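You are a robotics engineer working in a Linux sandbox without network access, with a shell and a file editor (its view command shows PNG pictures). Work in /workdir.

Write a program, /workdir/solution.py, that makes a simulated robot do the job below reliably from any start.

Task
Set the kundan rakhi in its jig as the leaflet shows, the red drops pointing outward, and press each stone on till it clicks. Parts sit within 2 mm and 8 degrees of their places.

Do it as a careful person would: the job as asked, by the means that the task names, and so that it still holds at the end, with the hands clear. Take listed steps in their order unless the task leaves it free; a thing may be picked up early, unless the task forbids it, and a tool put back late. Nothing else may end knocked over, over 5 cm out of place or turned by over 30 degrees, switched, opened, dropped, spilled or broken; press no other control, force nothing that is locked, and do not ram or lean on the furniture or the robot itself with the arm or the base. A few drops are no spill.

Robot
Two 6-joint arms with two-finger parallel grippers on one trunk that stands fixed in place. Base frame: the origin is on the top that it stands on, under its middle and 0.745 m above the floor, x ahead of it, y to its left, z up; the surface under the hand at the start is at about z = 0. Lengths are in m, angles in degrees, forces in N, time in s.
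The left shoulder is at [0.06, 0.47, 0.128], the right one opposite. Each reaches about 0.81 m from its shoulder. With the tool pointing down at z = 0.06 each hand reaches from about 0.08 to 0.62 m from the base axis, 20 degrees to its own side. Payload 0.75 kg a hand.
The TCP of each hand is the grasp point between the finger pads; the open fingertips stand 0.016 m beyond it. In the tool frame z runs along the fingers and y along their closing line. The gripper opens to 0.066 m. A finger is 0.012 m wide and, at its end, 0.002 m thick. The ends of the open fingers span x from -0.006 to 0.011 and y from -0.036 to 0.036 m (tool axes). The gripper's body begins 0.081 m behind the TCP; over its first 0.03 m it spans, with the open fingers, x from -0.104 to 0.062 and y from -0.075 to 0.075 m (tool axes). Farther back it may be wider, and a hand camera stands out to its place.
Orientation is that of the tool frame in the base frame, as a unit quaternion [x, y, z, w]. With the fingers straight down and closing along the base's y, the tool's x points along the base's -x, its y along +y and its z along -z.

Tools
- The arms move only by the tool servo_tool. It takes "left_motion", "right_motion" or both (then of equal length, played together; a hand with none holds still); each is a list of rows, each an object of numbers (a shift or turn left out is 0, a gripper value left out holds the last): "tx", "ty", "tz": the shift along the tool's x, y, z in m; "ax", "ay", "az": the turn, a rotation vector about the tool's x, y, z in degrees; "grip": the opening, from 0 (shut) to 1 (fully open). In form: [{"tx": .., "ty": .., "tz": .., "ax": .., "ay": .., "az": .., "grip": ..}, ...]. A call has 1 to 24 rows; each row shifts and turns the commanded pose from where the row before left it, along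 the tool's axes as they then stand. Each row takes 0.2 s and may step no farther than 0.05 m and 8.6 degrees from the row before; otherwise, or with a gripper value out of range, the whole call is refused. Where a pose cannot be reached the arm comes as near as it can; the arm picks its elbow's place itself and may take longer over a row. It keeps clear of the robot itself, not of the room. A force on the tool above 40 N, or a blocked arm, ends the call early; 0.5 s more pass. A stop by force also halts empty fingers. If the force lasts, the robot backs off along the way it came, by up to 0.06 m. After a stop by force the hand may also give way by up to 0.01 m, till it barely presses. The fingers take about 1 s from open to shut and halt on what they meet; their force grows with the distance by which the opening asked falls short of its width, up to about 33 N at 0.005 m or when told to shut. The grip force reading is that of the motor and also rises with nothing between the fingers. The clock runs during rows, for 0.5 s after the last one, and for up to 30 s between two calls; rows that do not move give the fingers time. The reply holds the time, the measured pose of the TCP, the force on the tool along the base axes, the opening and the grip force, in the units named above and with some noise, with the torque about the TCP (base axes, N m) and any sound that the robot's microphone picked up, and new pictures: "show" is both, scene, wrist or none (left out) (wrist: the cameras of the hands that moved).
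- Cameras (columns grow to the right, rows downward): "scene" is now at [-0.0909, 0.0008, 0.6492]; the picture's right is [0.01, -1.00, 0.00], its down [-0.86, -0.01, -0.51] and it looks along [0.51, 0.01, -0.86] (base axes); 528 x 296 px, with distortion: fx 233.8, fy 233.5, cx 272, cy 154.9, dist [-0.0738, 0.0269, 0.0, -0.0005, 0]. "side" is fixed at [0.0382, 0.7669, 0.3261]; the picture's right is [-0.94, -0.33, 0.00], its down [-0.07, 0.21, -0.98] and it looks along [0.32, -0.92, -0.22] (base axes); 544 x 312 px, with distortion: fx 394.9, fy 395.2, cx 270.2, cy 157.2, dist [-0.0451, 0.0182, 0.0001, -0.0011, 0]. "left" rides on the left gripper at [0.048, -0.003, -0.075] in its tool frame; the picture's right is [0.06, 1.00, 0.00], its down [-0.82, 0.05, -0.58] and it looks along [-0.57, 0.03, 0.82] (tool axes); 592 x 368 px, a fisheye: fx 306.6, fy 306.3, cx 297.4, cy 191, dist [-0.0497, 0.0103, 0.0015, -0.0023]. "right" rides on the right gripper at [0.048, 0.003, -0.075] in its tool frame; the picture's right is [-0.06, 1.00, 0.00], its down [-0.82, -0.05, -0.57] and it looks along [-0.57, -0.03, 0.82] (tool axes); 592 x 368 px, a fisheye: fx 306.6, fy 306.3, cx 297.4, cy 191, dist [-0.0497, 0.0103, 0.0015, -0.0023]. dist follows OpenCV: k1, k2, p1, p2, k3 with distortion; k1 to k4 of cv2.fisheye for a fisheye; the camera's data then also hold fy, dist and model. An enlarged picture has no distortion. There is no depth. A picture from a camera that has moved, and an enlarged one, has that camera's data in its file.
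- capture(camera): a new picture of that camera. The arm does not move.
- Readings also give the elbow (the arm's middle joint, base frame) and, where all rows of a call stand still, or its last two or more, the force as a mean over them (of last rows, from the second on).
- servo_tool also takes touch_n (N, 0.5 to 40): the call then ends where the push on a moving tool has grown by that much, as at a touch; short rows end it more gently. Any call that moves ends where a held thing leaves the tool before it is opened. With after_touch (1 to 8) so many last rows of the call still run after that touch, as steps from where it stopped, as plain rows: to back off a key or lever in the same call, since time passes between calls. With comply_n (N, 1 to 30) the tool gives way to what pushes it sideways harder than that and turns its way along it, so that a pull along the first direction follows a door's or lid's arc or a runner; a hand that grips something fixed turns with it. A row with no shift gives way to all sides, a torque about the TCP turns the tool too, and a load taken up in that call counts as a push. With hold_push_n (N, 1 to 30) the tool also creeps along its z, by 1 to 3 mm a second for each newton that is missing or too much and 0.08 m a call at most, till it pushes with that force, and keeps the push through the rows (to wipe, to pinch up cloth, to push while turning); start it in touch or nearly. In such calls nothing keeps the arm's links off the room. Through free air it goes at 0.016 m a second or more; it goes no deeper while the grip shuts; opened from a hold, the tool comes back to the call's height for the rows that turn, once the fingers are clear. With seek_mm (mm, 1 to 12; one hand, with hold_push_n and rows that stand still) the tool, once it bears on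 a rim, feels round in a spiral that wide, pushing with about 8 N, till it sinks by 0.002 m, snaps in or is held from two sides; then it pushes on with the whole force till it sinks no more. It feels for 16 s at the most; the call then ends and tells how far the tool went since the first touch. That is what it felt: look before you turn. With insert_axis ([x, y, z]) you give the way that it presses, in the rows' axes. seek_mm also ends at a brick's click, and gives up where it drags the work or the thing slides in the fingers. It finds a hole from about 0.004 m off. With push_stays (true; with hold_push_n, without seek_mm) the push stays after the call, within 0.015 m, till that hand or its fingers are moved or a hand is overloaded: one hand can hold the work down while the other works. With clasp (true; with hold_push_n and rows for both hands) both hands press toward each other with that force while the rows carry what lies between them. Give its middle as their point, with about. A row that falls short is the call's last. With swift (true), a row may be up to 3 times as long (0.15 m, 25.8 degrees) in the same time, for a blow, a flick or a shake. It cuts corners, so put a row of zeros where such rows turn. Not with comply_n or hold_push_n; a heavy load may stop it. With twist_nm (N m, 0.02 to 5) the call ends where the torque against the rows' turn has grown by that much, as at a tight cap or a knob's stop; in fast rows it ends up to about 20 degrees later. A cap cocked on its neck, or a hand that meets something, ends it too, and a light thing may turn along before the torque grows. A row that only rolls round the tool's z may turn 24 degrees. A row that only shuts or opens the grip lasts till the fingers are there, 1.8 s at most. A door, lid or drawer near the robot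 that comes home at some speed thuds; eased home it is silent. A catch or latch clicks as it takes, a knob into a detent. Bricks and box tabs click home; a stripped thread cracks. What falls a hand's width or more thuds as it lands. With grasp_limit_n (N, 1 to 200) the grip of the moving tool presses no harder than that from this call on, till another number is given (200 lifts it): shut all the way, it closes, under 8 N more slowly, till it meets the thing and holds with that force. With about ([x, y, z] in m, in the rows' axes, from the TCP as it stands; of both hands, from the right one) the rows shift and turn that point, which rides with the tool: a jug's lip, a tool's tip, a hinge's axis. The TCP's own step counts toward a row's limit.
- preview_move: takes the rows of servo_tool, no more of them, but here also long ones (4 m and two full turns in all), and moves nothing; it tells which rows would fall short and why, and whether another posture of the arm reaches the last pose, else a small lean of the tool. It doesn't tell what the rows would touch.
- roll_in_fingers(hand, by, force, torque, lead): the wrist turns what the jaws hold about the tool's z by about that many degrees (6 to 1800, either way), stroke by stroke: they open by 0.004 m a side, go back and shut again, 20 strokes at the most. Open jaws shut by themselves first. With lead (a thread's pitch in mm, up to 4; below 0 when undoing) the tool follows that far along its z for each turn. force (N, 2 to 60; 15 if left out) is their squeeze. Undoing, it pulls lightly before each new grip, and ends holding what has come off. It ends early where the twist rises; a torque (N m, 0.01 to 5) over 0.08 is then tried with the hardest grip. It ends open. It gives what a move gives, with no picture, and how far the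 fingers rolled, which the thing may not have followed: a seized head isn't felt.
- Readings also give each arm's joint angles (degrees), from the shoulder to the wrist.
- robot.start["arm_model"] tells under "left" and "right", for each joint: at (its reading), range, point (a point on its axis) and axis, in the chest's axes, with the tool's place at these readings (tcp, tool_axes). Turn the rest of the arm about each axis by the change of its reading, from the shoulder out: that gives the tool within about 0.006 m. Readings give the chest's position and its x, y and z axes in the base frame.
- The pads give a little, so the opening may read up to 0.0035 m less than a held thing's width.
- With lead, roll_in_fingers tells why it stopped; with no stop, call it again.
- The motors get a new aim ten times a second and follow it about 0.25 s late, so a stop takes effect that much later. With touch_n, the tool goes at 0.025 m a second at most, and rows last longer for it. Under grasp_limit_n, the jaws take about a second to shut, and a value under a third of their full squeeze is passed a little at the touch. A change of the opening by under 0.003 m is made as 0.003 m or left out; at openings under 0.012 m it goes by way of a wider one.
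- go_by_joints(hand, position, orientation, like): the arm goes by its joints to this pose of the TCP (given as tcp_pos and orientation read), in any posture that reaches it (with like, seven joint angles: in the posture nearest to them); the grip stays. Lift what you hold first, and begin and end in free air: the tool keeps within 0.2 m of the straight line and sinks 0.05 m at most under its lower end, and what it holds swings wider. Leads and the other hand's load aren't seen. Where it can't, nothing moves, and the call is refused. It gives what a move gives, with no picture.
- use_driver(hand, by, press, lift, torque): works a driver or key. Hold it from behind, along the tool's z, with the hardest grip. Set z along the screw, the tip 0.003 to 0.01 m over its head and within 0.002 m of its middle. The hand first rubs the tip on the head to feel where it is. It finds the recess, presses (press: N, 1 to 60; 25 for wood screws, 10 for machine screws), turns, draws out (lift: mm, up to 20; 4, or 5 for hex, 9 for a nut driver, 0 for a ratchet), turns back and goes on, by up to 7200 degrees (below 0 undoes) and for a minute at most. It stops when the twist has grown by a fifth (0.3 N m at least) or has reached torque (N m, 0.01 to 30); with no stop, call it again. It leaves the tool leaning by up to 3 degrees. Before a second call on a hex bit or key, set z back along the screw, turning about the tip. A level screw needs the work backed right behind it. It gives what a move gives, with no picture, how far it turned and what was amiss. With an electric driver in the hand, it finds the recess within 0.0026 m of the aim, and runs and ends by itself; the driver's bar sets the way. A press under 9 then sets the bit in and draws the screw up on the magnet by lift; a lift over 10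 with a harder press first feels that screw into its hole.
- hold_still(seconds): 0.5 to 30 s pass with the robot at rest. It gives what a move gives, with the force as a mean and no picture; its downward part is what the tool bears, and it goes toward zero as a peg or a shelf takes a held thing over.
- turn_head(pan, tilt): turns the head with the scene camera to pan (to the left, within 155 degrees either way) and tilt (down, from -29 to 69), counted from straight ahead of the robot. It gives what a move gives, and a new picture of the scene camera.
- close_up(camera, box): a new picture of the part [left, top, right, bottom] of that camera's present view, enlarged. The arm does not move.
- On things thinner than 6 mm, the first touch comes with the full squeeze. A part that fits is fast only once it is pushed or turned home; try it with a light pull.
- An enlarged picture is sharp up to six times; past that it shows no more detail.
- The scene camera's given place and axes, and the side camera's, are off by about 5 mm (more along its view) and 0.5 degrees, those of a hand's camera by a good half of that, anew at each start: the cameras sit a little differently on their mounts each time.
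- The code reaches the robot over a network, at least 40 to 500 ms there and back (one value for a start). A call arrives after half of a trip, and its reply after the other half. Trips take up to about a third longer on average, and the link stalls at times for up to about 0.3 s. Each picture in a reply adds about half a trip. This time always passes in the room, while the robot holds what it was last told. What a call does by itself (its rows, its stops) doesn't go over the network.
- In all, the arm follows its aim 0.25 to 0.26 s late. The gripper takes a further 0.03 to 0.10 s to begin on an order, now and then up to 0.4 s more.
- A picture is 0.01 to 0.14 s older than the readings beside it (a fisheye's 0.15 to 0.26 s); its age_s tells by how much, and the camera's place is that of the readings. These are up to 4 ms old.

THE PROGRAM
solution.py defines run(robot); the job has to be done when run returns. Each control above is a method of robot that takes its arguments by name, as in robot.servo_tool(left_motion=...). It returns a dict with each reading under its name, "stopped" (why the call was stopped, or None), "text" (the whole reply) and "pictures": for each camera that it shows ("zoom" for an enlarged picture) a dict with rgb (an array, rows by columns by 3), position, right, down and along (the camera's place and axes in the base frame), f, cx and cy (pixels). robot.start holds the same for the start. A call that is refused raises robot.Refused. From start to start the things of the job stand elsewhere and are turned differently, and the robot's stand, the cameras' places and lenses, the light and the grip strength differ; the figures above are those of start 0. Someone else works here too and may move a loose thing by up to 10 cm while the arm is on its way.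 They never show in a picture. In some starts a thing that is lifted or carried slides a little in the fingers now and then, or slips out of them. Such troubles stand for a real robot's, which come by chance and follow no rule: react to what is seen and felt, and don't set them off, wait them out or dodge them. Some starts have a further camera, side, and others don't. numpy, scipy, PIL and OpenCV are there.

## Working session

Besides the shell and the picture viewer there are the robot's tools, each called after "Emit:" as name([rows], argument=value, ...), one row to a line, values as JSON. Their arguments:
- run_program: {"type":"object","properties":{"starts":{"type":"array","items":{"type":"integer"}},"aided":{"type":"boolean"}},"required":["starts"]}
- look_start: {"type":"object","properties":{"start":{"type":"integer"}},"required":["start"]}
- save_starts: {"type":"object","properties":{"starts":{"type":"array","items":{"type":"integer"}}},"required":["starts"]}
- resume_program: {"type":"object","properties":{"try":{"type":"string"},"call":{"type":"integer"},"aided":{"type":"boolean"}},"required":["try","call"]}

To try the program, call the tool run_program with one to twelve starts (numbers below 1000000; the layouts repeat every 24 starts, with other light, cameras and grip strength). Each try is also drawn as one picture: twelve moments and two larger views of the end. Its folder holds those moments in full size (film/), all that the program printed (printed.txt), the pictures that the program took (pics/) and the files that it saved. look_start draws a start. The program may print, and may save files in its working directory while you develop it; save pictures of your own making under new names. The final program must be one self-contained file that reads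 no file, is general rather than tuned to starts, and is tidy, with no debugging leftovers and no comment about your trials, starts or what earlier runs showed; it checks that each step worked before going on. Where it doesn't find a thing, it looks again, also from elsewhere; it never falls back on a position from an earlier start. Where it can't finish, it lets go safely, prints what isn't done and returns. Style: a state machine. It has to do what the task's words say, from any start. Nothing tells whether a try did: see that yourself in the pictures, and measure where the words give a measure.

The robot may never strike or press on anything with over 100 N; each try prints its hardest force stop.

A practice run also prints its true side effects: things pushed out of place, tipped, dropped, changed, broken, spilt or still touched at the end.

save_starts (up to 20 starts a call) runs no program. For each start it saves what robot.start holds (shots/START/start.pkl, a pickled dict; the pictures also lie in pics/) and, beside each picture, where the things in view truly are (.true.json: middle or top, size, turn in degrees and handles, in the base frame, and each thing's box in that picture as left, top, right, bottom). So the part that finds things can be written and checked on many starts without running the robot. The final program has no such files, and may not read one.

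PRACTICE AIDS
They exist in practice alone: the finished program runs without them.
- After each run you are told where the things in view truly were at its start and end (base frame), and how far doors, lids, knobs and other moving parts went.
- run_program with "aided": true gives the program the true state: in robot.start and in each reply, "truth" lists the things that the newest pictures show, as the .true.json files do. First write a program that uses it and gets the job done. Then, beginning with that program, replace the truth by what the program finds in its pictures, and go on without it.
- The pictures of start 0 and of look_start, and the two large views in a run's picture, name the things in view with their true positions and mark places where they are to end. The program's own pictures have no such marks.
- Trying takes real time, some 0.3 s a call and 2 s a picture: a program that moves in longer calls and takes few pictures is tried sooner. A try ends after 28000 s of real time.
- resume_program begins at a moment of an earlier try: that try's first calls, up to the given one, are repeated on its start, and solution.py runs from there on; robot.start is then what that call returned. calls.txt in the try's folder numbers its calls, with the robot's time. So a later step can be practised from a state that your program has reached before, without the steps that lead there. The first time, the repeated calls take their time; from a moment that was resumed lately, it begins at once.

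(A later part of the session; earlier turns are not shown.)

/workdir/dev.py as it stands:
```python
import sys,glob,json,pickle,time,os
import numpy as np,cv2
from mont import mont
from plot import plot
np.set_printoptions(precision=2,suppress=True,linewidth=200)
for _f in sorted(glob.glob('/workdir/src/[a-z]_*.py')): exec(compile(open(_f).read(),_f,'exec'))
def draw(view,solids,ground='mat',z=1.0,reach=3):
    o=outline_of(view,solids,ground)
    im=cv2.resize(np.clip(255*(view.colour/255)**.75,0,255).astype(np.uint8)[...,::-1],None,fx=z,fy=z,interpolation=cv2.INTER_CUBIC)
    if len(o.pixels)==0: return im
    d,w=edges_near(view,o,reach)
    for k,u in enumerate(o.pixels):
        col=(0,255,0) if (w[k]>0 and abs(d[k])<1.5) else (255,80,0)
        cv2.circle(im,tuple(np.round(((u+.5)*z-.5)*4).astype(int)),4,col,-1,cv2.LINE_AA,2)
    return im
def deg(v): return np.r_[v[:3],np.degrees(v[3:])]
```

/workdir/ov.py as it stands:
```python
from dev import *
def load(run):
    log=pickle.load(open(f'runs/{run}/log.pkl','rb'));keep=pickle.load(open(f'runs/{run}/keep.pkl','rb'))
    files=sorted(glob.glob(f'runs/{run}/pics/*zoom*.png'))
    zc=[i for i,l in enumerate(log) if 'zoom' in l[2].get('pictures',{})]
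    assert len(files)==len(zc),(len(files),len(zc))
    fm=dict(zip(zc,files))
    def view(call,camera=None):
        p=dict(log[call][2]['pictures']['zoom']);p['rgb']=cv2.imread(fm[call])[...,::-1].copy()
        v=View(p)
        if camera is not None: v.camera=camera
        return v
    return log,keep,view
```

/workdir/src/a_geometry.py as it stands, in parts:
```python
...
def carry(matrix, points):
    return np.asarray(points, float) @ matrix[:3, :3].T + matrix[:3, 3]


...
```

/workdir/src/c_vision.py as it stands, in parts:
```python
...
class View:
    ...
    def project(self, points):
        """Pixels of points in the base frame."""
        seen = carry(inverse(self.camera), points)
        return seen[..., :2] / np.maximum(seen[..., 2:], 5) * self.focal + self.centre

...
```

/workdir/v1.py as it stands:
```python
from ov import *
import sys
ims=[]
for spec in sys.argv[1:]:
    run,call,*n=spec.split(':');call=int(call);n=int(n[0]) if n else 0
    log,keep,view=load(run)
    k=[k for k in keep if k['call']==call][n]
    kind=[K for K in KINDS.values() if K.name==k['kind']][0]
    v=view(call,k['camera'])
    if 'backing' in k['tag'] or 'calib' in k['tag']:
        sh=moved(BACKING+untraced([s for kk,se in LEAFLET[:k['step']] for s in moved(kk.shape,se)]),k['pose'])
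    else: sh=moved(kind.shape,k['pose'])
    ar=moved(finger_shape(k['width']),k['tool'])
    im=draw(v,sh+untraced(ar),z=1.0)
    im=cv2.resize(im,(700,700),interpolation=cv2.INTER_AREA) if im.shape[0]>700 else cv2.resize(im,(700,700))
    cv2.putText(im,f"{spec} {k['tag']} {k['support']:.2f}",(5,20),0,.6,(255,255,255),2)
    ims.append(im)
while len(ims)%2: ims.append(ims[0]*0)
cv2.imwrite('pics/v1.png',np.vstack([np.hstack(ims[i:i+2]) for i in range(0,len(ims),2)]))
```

View /workdir/pics/v1.png

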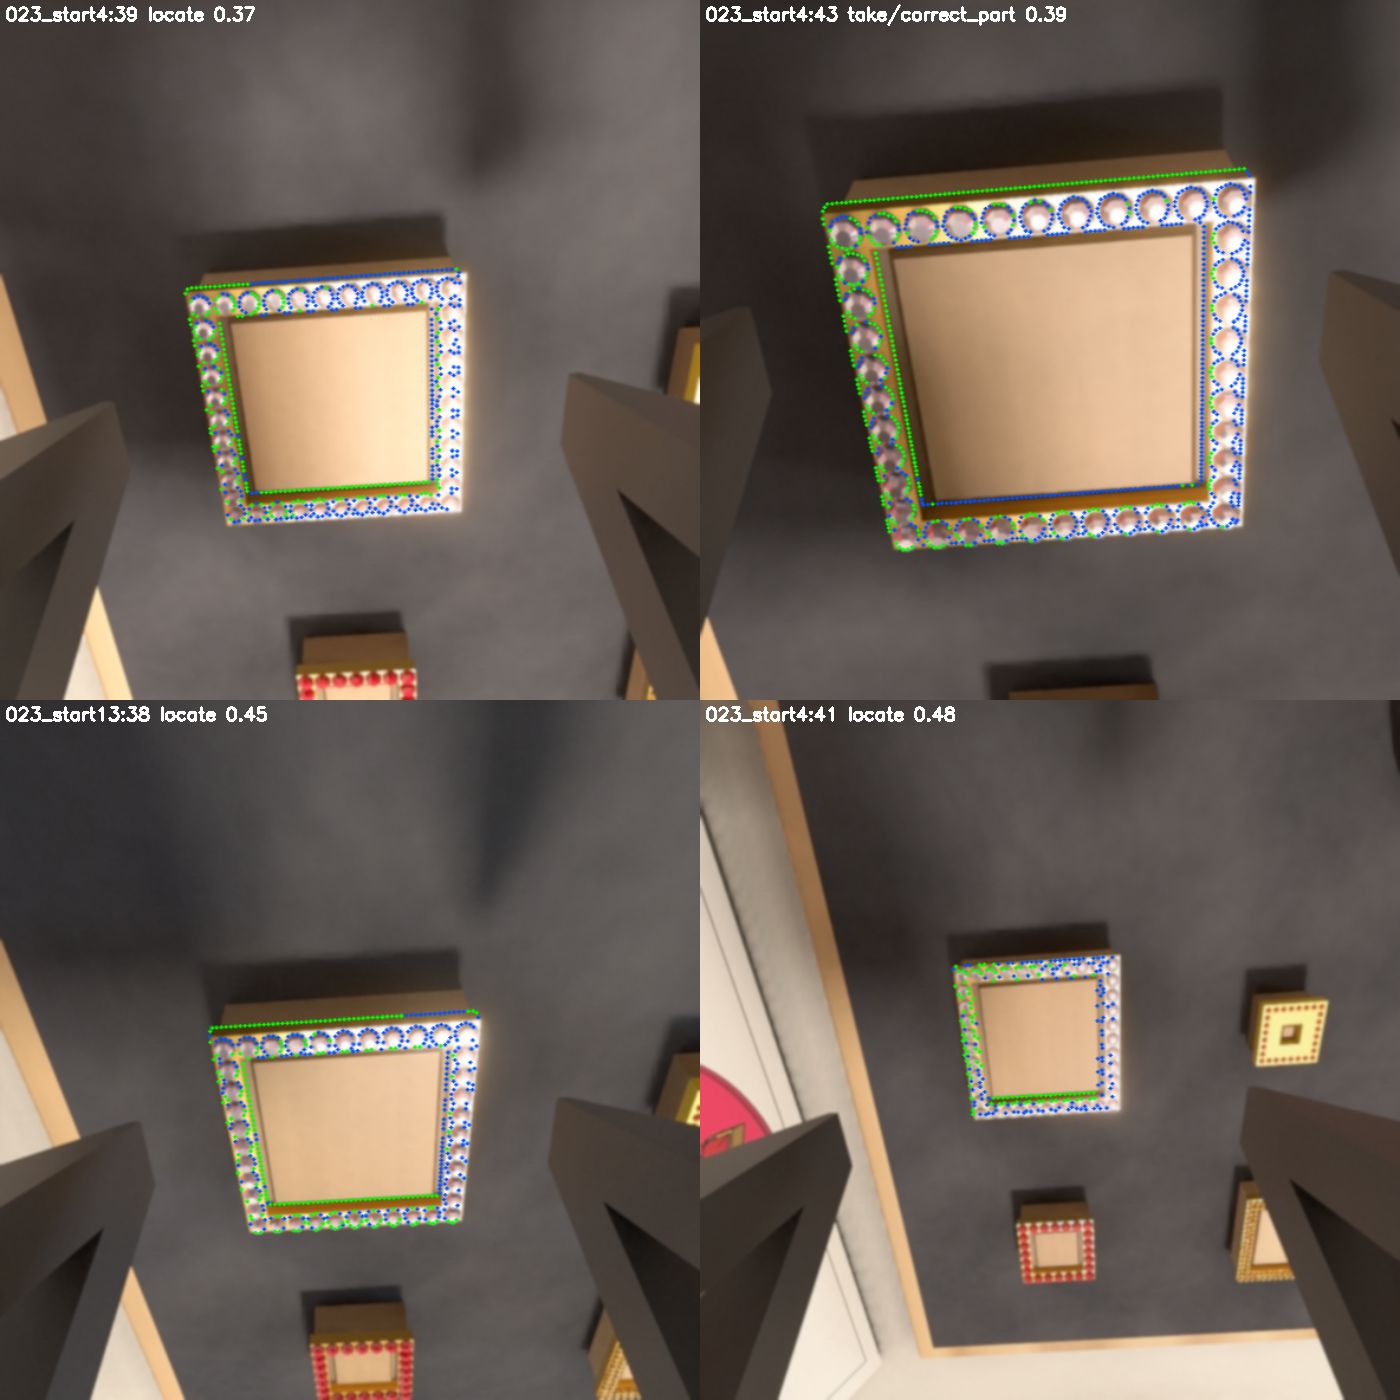

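```bash
cd /workdir && python3 - <<'E'
from ov import *
log,keep,view=load('023_start4')
k=[k for k in keep if k['call']==43][0]
v=view(43,k['camera']);print(v.size)
# along the top of the frame
for a in np.linspace(-21,21,8):
    row=[]
    for p in [(a,21.9,2.96),(a,-21.9,2.96),(21.9,a,2.96),(-21.9,a,2.96)]:
        x,y=np.round(v.project(carry(k['pose'],p))).astype(int); row.append(np.round(v.colour[y,x]).astype(int))
    print(row)
for p in [(0,0,0),(10,10,0),(-10,-10,0),(10,-10,0),(-10,10,0),(30,0,0),(0,30,0),(0,-30,0)]:
    x,y=np.round(v.project(carry(k['pose'],p))).astype(int); print(p,np.round(v.colour[y,x]))
E
sed -n '/1 ball chain/,$p' runs/023_start8/notes.txt | head -90
```

```text
[592 592]
[array([255, 253, 251]), array([226, 212, 189]), array([113,  78,  35]), array([182, 167, 158])]
[array([220, 203, 187]), array([248, 243, 234]), array([129,  93,  56]), array([242, 212, 198])]
[array([251, 243, 239]), array([220, 205, 191]), array([99, 66, 26]), array([251, 242, 231])]
[array([213, 186, 159]), array([241, 234, 218]), array([103,  71,  44]), array([254, 235, 222])]
[array([190, 157, 151]), array([224, 211, 175]), array([100,  66,  26]), array([252, 245, 236])]
[array([208, 173, 155]), array([228, 192, 101]), array([92, 65, 43]), array([222, 170, 163])]
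[array([162, 133, 115]), array([184, 135,  61]), array([112,  76,  32]), array([249, 243, 236])]
[array([232, 208, 193]), array([105,  70,  27]), array([127,  87,  59]), array([187, 133, 125])]
(0, 0, 0) [198. 153. 111.]
(10, 10, 0) [135.  96.  63.]
(-10, -10, 0) [226. 177. 136.]
(10, -10, 0) [166. 123.  84.]
(-10, 10, 0) [228. 178. 135.]
(30, 0, 0) [22. 17. 15.]
(0, 30, 0) [56. 51. 49.]
(0, -30, 0) [21. 16. 13.]
[60 92s] choose 1 ball chain border
[60 92s]   plan right 3.0 0.2 [358.49  61.32  19.53] tilt 16
[60 92s] locate 1 ball chain border
[62 96s]    locate [ 3.52  2.48 -1.14 -0.4  -0.16 -0.07] 0.79 215
[62 96s] take 1 ball chain border
[64 98s]    take/correct_part [-0.09 -0.58  1.2  -0.36 -0.17  0.08] 0.8 371
[66 101s]   settled 1 [ 0.1  -0.41 -2.72] [-0.85  0.11  0.48] 561
[67 101s]    take/correct_part [ 0.25 -0.75  0.36 -0.04 -0.07 -0.  ] 0.8 365
[68 103s]    width -1.2 sunk -0.2
[68 103s] bring 1 ball chain border
[71 108s]    bring/held [-0.4  -0.53  1.61 -0.4  -0.63 -0.28] 0.71 240
[72 108s]    bring/backing [ 0.07  0.25 -0.08 -0.23 -0.14  0.01] 0.87 212
[76 112s]   settled 1 [-0.28 -0.09  0.5 ] [0.22 0.32 0.11] 387
[76 112s]    hover [-0.05  0.38  5.61  0.26  0.16  0.06]
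[76 112s] lower 1 ball chain border
[76 112s]      creep [0.22 0.32 4.11] 3.3
[77 113s]      creep [-0.19 -0.16  2.61] 3.5
[78 114s]      creep [0.1  0.22 1.71] 3.5
[79 115s]      creep [0.23 0.33 1.42] 6.2
[80 116s]      creep [0.23 0.63 1.22] 6.3
[81 116s]      creep [0.23 0.54 1.02] 7.9
[82 117s]      creep [0.23 0.54 1.02] 6.9
[83 118s]      creep [0.44 0.74 0.92] 9.3
[84 119s]      creep [0.56 0.75 0.43] 10.6
[85 120s]      creep [0.56 0.75 0.33] 11.3
[86 121s]      creep [0.64 0.74 0.34] 12.5
[86 121s]    lowered [-0.09  0.97  1.84  1.04  0.23  0.01] 12.5
[86 121s] release 1 ball chain border
[89 126s] inspect 1 ball chain border
[90 126s]    inspect/backing [-0.37  0.35 -0.34 -0.12 -0.17  0.24] 0.92 287
[91 126s]    inspect [-0.35 -1.48  2.31 -1.78 -0.3  -0.25] 0.56 191
[91 126s]    SEATED [1.07 1.65 0.25 1.8 ]
[91 126s] SETBACK the ball chain border does not sit in its place
[91 126s] recover 1 ball chain border
[91 126s] locate 1 ball chain border
[93 128s]    locate [ 1.39 -2.29  1.64  0.09  0.14  0.4 ] 0.41 111
[95 130s]    locate [32.77 -3.6   4.22  0.01 -0.02  5.21] 0.19 40
[95 130s]    locate [ 0.31 -0.25  2.4   5.16  2.07  0.86] 0.55 113
[95 130s]    locate [-0.28 -5.11 12.1  -0.04  0.07 -0.54] 0.47 97
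[95 130s]    locate [-0.11 -0.37  2.8   2.73  1.13  0.49] 0.54 110
[95 130s]    locate [ 0.01  1.02 -0.3   2.79  1.28  0.4 ] 0.54 110
[95 130s]    locate [ 0.14  2.5  -3.55  2.7   1.73  0.52] 0.53 108
[95 130s]    locate [34.35  0.99  6.48  0.01  0.03 14.8 ] 0.15 32
[95 130s] take 1 ball chain border
[97 134s]    take/correct_part [ 0.1  -1.48  1.03  0.07 -0.15 -0.27] 0.34 105
[97 134s] SETBACK the ball chain border is not between the fingers
[97 134s] recover 1 ball chain border
[97 134s] locate 1 ball chain border
[99 136s]    locate [ 0.86 -2.27 -0.43 -0.16  0.06 -0.59] 0.44 118
[101 138s]    locate [-31.45 -15.09  -3.13  -0.01  -0.    15.72] 0.16 28
[101 138s]    locate [-0.46 -1.87  6.31  2.38  2.38 -0.46] 0.61 118
[101 138s]    locate [-0.32 -0.7   5.19 -0.06 -0.07 -0.53] 0.48 95
[101 138s]    locate [-0.38 -1.15  3.18  2.28  2.4  -0.48] 0.61 116
[101 138s]    locate [-0.28 -0.39 -0.01  2.45  2.24 -0.4 ] 0.59 113
[101 138s]    locate [-0.2   0.36 -3.35  2.47  2.23 -0.47] 0.6 116
[101 138s]    locate [33.08 -1.59  8.1   0.01  0.02  4.16] 0.13 20
[101 138s] take 1 ball chain border
[103 141s]    take/correct_part [-0.14 -0.51 -1.45  0.44 -0.   -0.02] 0.55 167
[106 145s]   settled 1 [ 0.24  0.39 -0.75] [-0.06  0.   -0.15] 459
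[107 145s]    take/correct_part [ 0.26  0.43  0.08  0.41 -0.01 -0.04] 0.66 253
[108 146s] SETBACK the fingers did not close on the ball chain border
[108 146s] recover 1 ball chain border
[110 149s] SETBACK stopped in row 3 (right hand): the held thing left the tool; the commanded pose is now the measured one
[110 149s] recover 1 ball chain border
[110 149s] locate 1 ball chain border
[112 151s]    locate [ 0.16 -0.05  3.47  0.06  0.05  0.45] 0.34 89
[114 153s]    locate [ 0.02  0.66 12.82  0.09  0.05  0.58] 0.41 77
[114 153s]    locate [0.91 0.49 8.48 1.95 2.59 1.01] 0.6 119
[114 153s]    locate [ 0.85 -1.91 17.85  0.09  0.02  0.31] 0.61 124
[114 153s]    locate [1.03 1.34 5.02 2.25 2.45 0.92] 0.59 123
[114 153s]    locate [1.14 2.01 2.24 1.82 2.67 1.03] 0.6 118
[114 153s]    locate [ 1.27  2.82 -1.08  1.83  2.54  1.  ] 0.58 118
[114 153s]    locate [-0.61 -1.22  7.87  0.01 -0.01 -0.54] 0.31 57
[114 153s] take 1 ball chain border
[116 157s]    take/correct_part [-1.02 -0.65  0.64  0.05  0.2   0.13] 0.43 189
[116 157s] SETBACK the ball chain border is not between the fingers
[116 157s] recover 1 ball chain border
[116 157s] locate 1 ball chain border
[118 159s]    locate [-1.21 -2.46  1.89  0.05 -0.01 -0.05] 0.39 99
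[120 160s]    locate [-1.06 -5.16 20.09  0.08 -0.    0.2 ] 0.37 71
[120 160s]    locate [-0.49 -1.88  8.04  2.39  2.62  0.68] 0.6 115
[120 160s]    locate [-0.45 -4.14 17.62  0.1   0.   -0.26] 0.61 124
[120 160s]    locate [-0.41 -1.18  4.93  2.18  2.86  0.59] 0.58 110
[120 160s]    locate [-0.3  -0.39  1.47  2.58  2.48  0.51] 0.59 113
[120 160s]    locate [ 0.05 -0.18  0.21  1.05 -0.54 -0.2 ] 0.56 113
[120 160s]    locate [32.11 -1.16 11.16  0.01  0.01  4.15] 0.21 32
[120 160s] take 1 ball chain border
[122 164s]    take/correct_part [-1.16 -0.58  0.73  0.13  0.23  0.54] 0.39 181
[122 164s] SETBACK the ball chain border is not between the fingers
[122 164s] recover 1 ball chain border
```

```bash
cd /workdir && python3 v1.py 023_start8:71 023_start8:91 023_start8:97 023_start8:107; grep -E "hover|lowered|SEATED|sunk" runs/023_start8/notes.txt runs/023_start0/notes.txt | cut -d: -f2
```

```text
[45 76s]    width -1.4 sunk 0.3
[52 85s]    hover [-0.4  -0.27  6.32  0.13 -0.19  0.25]
[55 87s]    lowered [ 0.33 -0.2   1.92  0.12 -0.2   0.36] 4.1
[60 92s]    SEATED [0.33 0.07 0.01 0.46]
[68 103s]    width -1.2 sunk -0.2
[76 112s]    hover [-0.05  0.38  5.61  0.26  0.16  0.06]
[86 121s]    lowered [-0.09  0.97  1.84  1.04  0.23  0.01] 12.5
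[91 126s]    SEATED [1.07 1.65 0.25 1.8 ]
[51 104s]    width -1.3 sunk 1.3
[58 113s]    width -1.3 sunk 0.1
[65 124s]    hover [ 0.37 -0.29  6.09  0.13 -0.33 -0.01]
[68 127s]    lowered [ 0.17  0.05  1.59  0.22 -0.29 -0.05] 3.5
[73 132s]    SEATED [0.19 0.06 0.14 0.52]
[82 146s]    width -1.1 sunk 0.2
[93 162s]    hover [ 0.1  -0.09  6.74  0.43  0.27 -0.23]
[97 166s]    lowered [-0.03 -0.12  1.54  0.38  0.02 -0.29] 4.1
[102 171s]    SEATED [ 0.67 -0.05  0.36  1.31]
[112 186s]    width -1.4 sunk 1.3
[119 195s]    width -1.4 sunk 1.0
[126 205s]    hover [ 0.26  0.52  5.61  0.15  0.   -0.11]
[129 208s]    lowered [-0.31 -0.39  2.09  0.14 -0.   -0.15] 3.7
[134 214s]    SEATED [ 0.26 -0.27  0.11  0.6 ]
[143 228s]    width -1.2 sunk 1.0
[150 239s]    hover [ 0.49  0.15  9.03  0.32 -0.07 -0.13]
[154 243s]    lowered [-0.27 -0.16  1.99  0.29 -0.07 -0.1 ] 3.5
[159 248s]    SEATED [ 0.1  -0.35  0.28  0.71]
[199 338s]    width -1.0 sunk 0.6
[206 348s]    hover [-0.35 -0.4   4.95 -0.48 -0.02  0.03]
[210 352s]    lowered [ 0.33  0.07  1.71 -0.09 -0.1   0.13] 1.0
[218 361s]    SEATED [0.1  0.54 0.27 2.18]
[228 376s]    width -1.0 sunk 1.4
[235 385s]    width -1.0 sunk -0.0
[243 396s]    hover [ 0.3  -0.11  6.   -0.46  0.1  -0.15]
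[245 398s]    lowered [-0.33 -0.15  1.72 -0.31  0.16 -0.16] 1.0
[255 410s]    SEATED [0.13 0.31 0.35 0.46]
[264 424s]    width -1.0 sunk -0.1
[271 434s]    hover [-0.54 -0.    6.59 -0.25 -0.35 -0.06]
[278 442s]    lowered [-0.48  0.26  1.97  0.4  -0.08 -0.04] 1.6
[287 452s]    SEATED [inf inf inf inf]
[303 480s]    width -1.0 sunk 1.5
[310 489s]    width -1.0 sunk -0.3
[325 514s]    hover [ 0.36 -0.07  7.21  0.29  0.25  0.11]
[330 520s]    lowered [-0.07  0.29  1.11  0.07  0.15  0.15] 1.6
[338 528s]    SEATED [0.33 0.36 2.19 3.13]
[349 550s]    width -1.0 sunk 2.9
[360 563s]    width -1.0 sunk 0.8
[373 583s]    hover [ 0.07 -0.43  6.02  0.69 -0.42 -0.1 ]
[380 590s]    lowered [-0.09 -0.23  1.78  0.46 -0.07 -0.03] 1.6
[388 599s]    SEATED [0.08 0.14 0.54 2.54]
[400 624s]    width -1.4 sunk -0.4
[407 634s]    hover [-0.37  0.34  6.75 -0.1  -0.11 -0.86]
[410 637s]    lowered [-0.38  0.26  1.81 -0.09 -0.1  -0.91] 4.4
[417 644s]    SEATED [0.11 0.39 0.41 0.33]
[431 670s]    width -1.0 sunk 0.8
[439 682s]    hover [ 0.43 -0.22  6.62 -0.36  0.1  -0.18]
[444 687s]    lowered [ 0.54 -0.41  1.98 -0.22 -0.23 -0.32] 0.9
[452 696s]    SEATED [inf inf inf inf]
[462 712s]    width -1.0 sunk 0.8
[470 723s]    hover [ 0.34  0.15  6.87 -0.19 -0.08 -0.25]
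[473 726s]    lowered [-0.2  -0.14  1.97 -0.19 -0.08 -0.27] 1.6
[480 734s]    SEATED [0.34 0.37 0.37 0.28]
[490 749s]    width -1.0 sunk 0.6
[505 771s]    hover [-0.63 -0.23  6.24 -0.27  0.42  0.03]
[509 775s]    lowered [ 1.29  0.57  1.7  -0.52 -0.03  0.01] 1.0
[518 786s]    SEATED [0.48 0.3  0.12 1.4 ]
```

View /workdir/pics/v1.png

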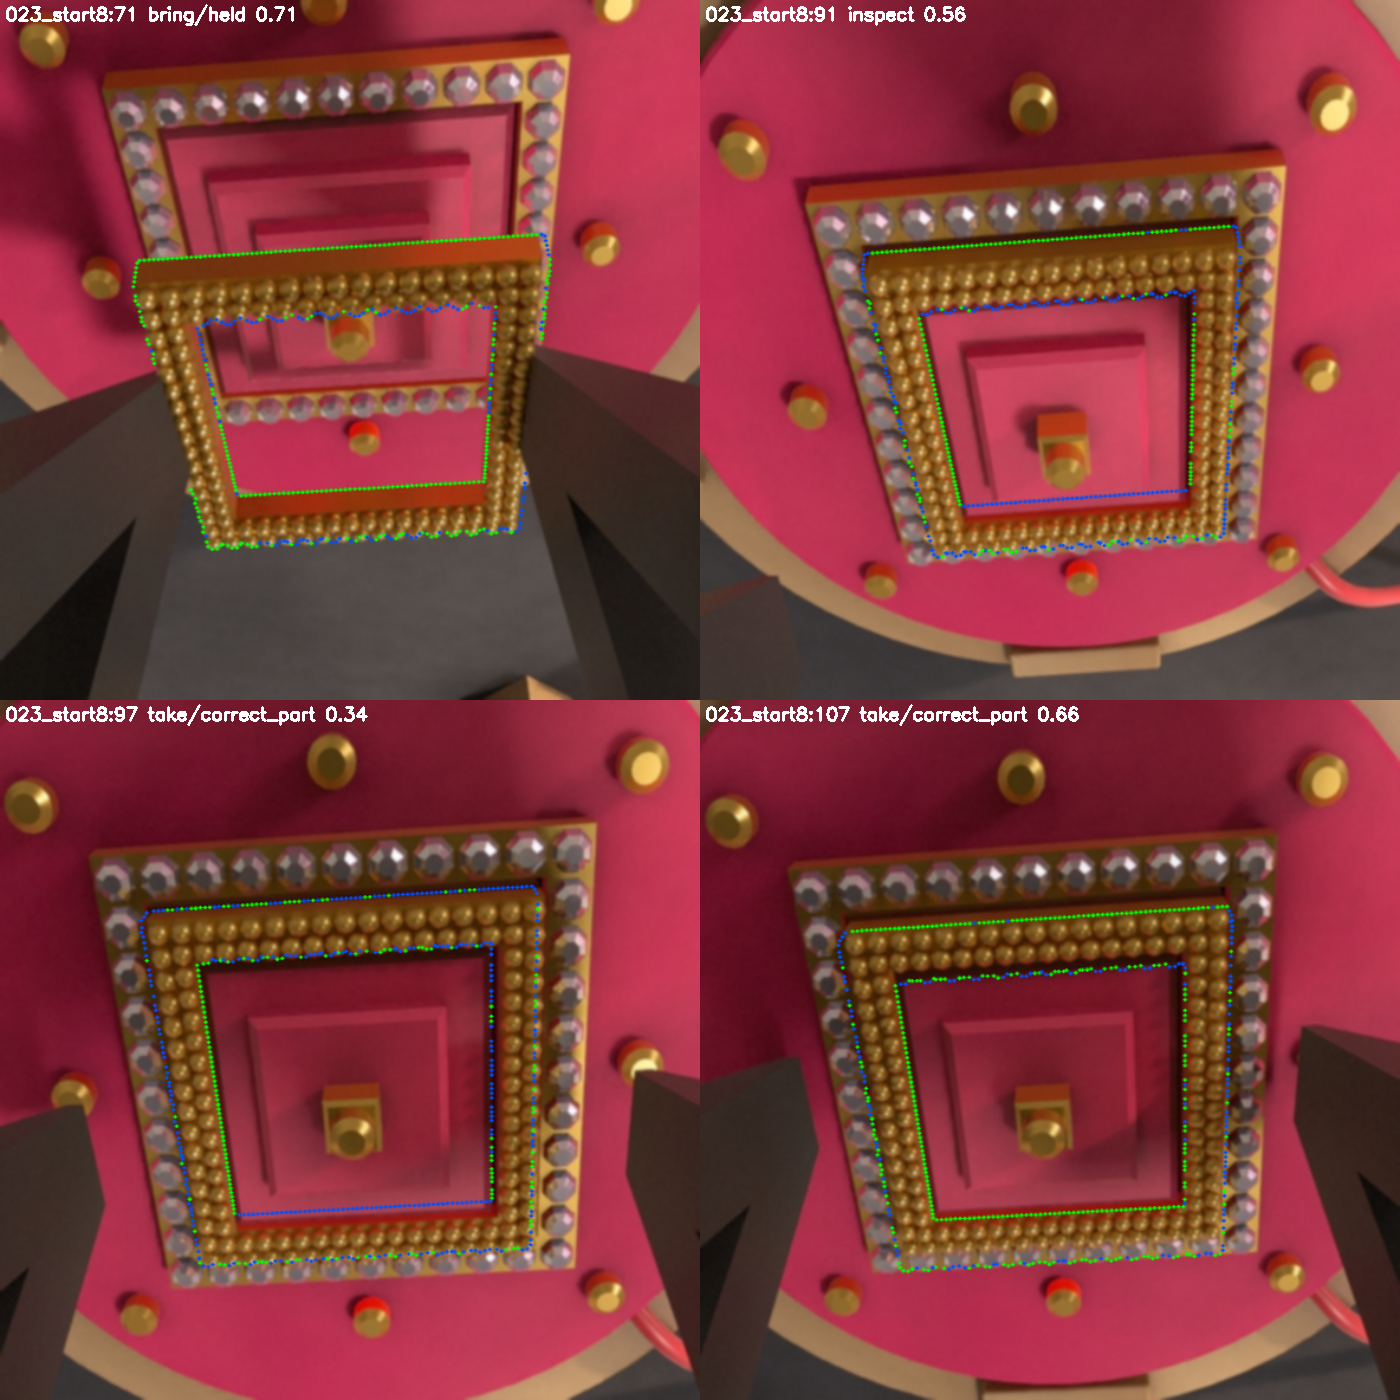

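```bash
cd /workdir && sed -n '/choose 6/,/choose 7/p' runs/023_start0/notes.txt; python3 v1.py 023_start0:263 023_start0:267 023_start0:286 023_start0:287
```

```text
[255 410s] choose 6 red drop stone
[255 410s]   plan right 2.7 0.4 [ 317.79 -166.6    20.34] tilt 8
[255 410s] locate 6 red drop stone
[257 414s]    locate [-3.89  0.58  0.51  0.01 -0.01  0.89] 0.69 127
[257 414s] take 6 red drop stone
[259 417s]    take/correct_part [-0.11 -0.08 -0.15 -0.02 -0.12 -0.65] 0.63 216
[262 421s]   settled 1 [-0.35 -0.33 -0.07] [-0.25  0.37  0.49] 433
[263 421s]    take/correct_part [ 0.07  0.37  0.09  0.14 -0.12  0.9 ] 0.66 256
[264 424s]    width -1.0 sunk -0.1
[264 424s] bring 6 red drop stone
[267 429s]    bring/held [-0.13 -0.25 -0.89 -3.44 -0.22 -0.18] 0.45 130
[268 429s]    bring/backing [ 0.57 -0.12  0.19  0.07 -0.17 -0.14] 0.92 153
[271 434s]   settled 1 [ 0.88 -0.37 -2.01] [-0.39  0.39  0.59] 561
[271 434s]    hover [-0.54 -0.    6.59 -0.25 -0.35 -0.06]
[271 434s] press 6 red drop stone
[271 434s]      creep [-0.39  0.39  5.59] 0.2
[272 436s]      creep [0.01 0.1  3.89] -1.9
[273 436s]      creep [0.1  0.36 3.11] -0.3
[274 438s]      creep [0.36 0.66 2.89] 0.2
[275 439s]      creep [0.09 0.71 1.08] 1.5
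[276 440s]      creep [0.13 0.78 1.08] 2.4
[277 441s]      creep [-0.05  0.53  1.08] 1.4
[278 442s]      creep [-0.15  0.53  0.97] 1.6
[278 442s]    lowered [-0.48  0.26  1.97  0.4  -0.08 -0.04] 1.6
[279 443s]      push 6 [-0.03 -0.24 -0.44] 9.4
[280 444s]      push 9 [-0.11 -0.59 -0.36] 7.9
[281 446s]   heard snap
[281 446s]      push 12 [-0.29 -0.27 -1.34] 16.7
[282 447s]      eased [-0.27 -0.25 -1.22] 2.9
[282 447s] release 6 red drop stone
[285 452s] inspect 6 red drop stone
[286 452s]    inspect/backing [-0.06 -0.13 -0.1   0.01 -0.05  0.25] 0.89 162
[287 452s]    inspect [-0.23 -0.01  1.04  0.23 -0.57  1.72] 0.38 125
[287 452s]    SEATED [inf inf inf inf]
[287 452s] choose 7 red drop stone
```

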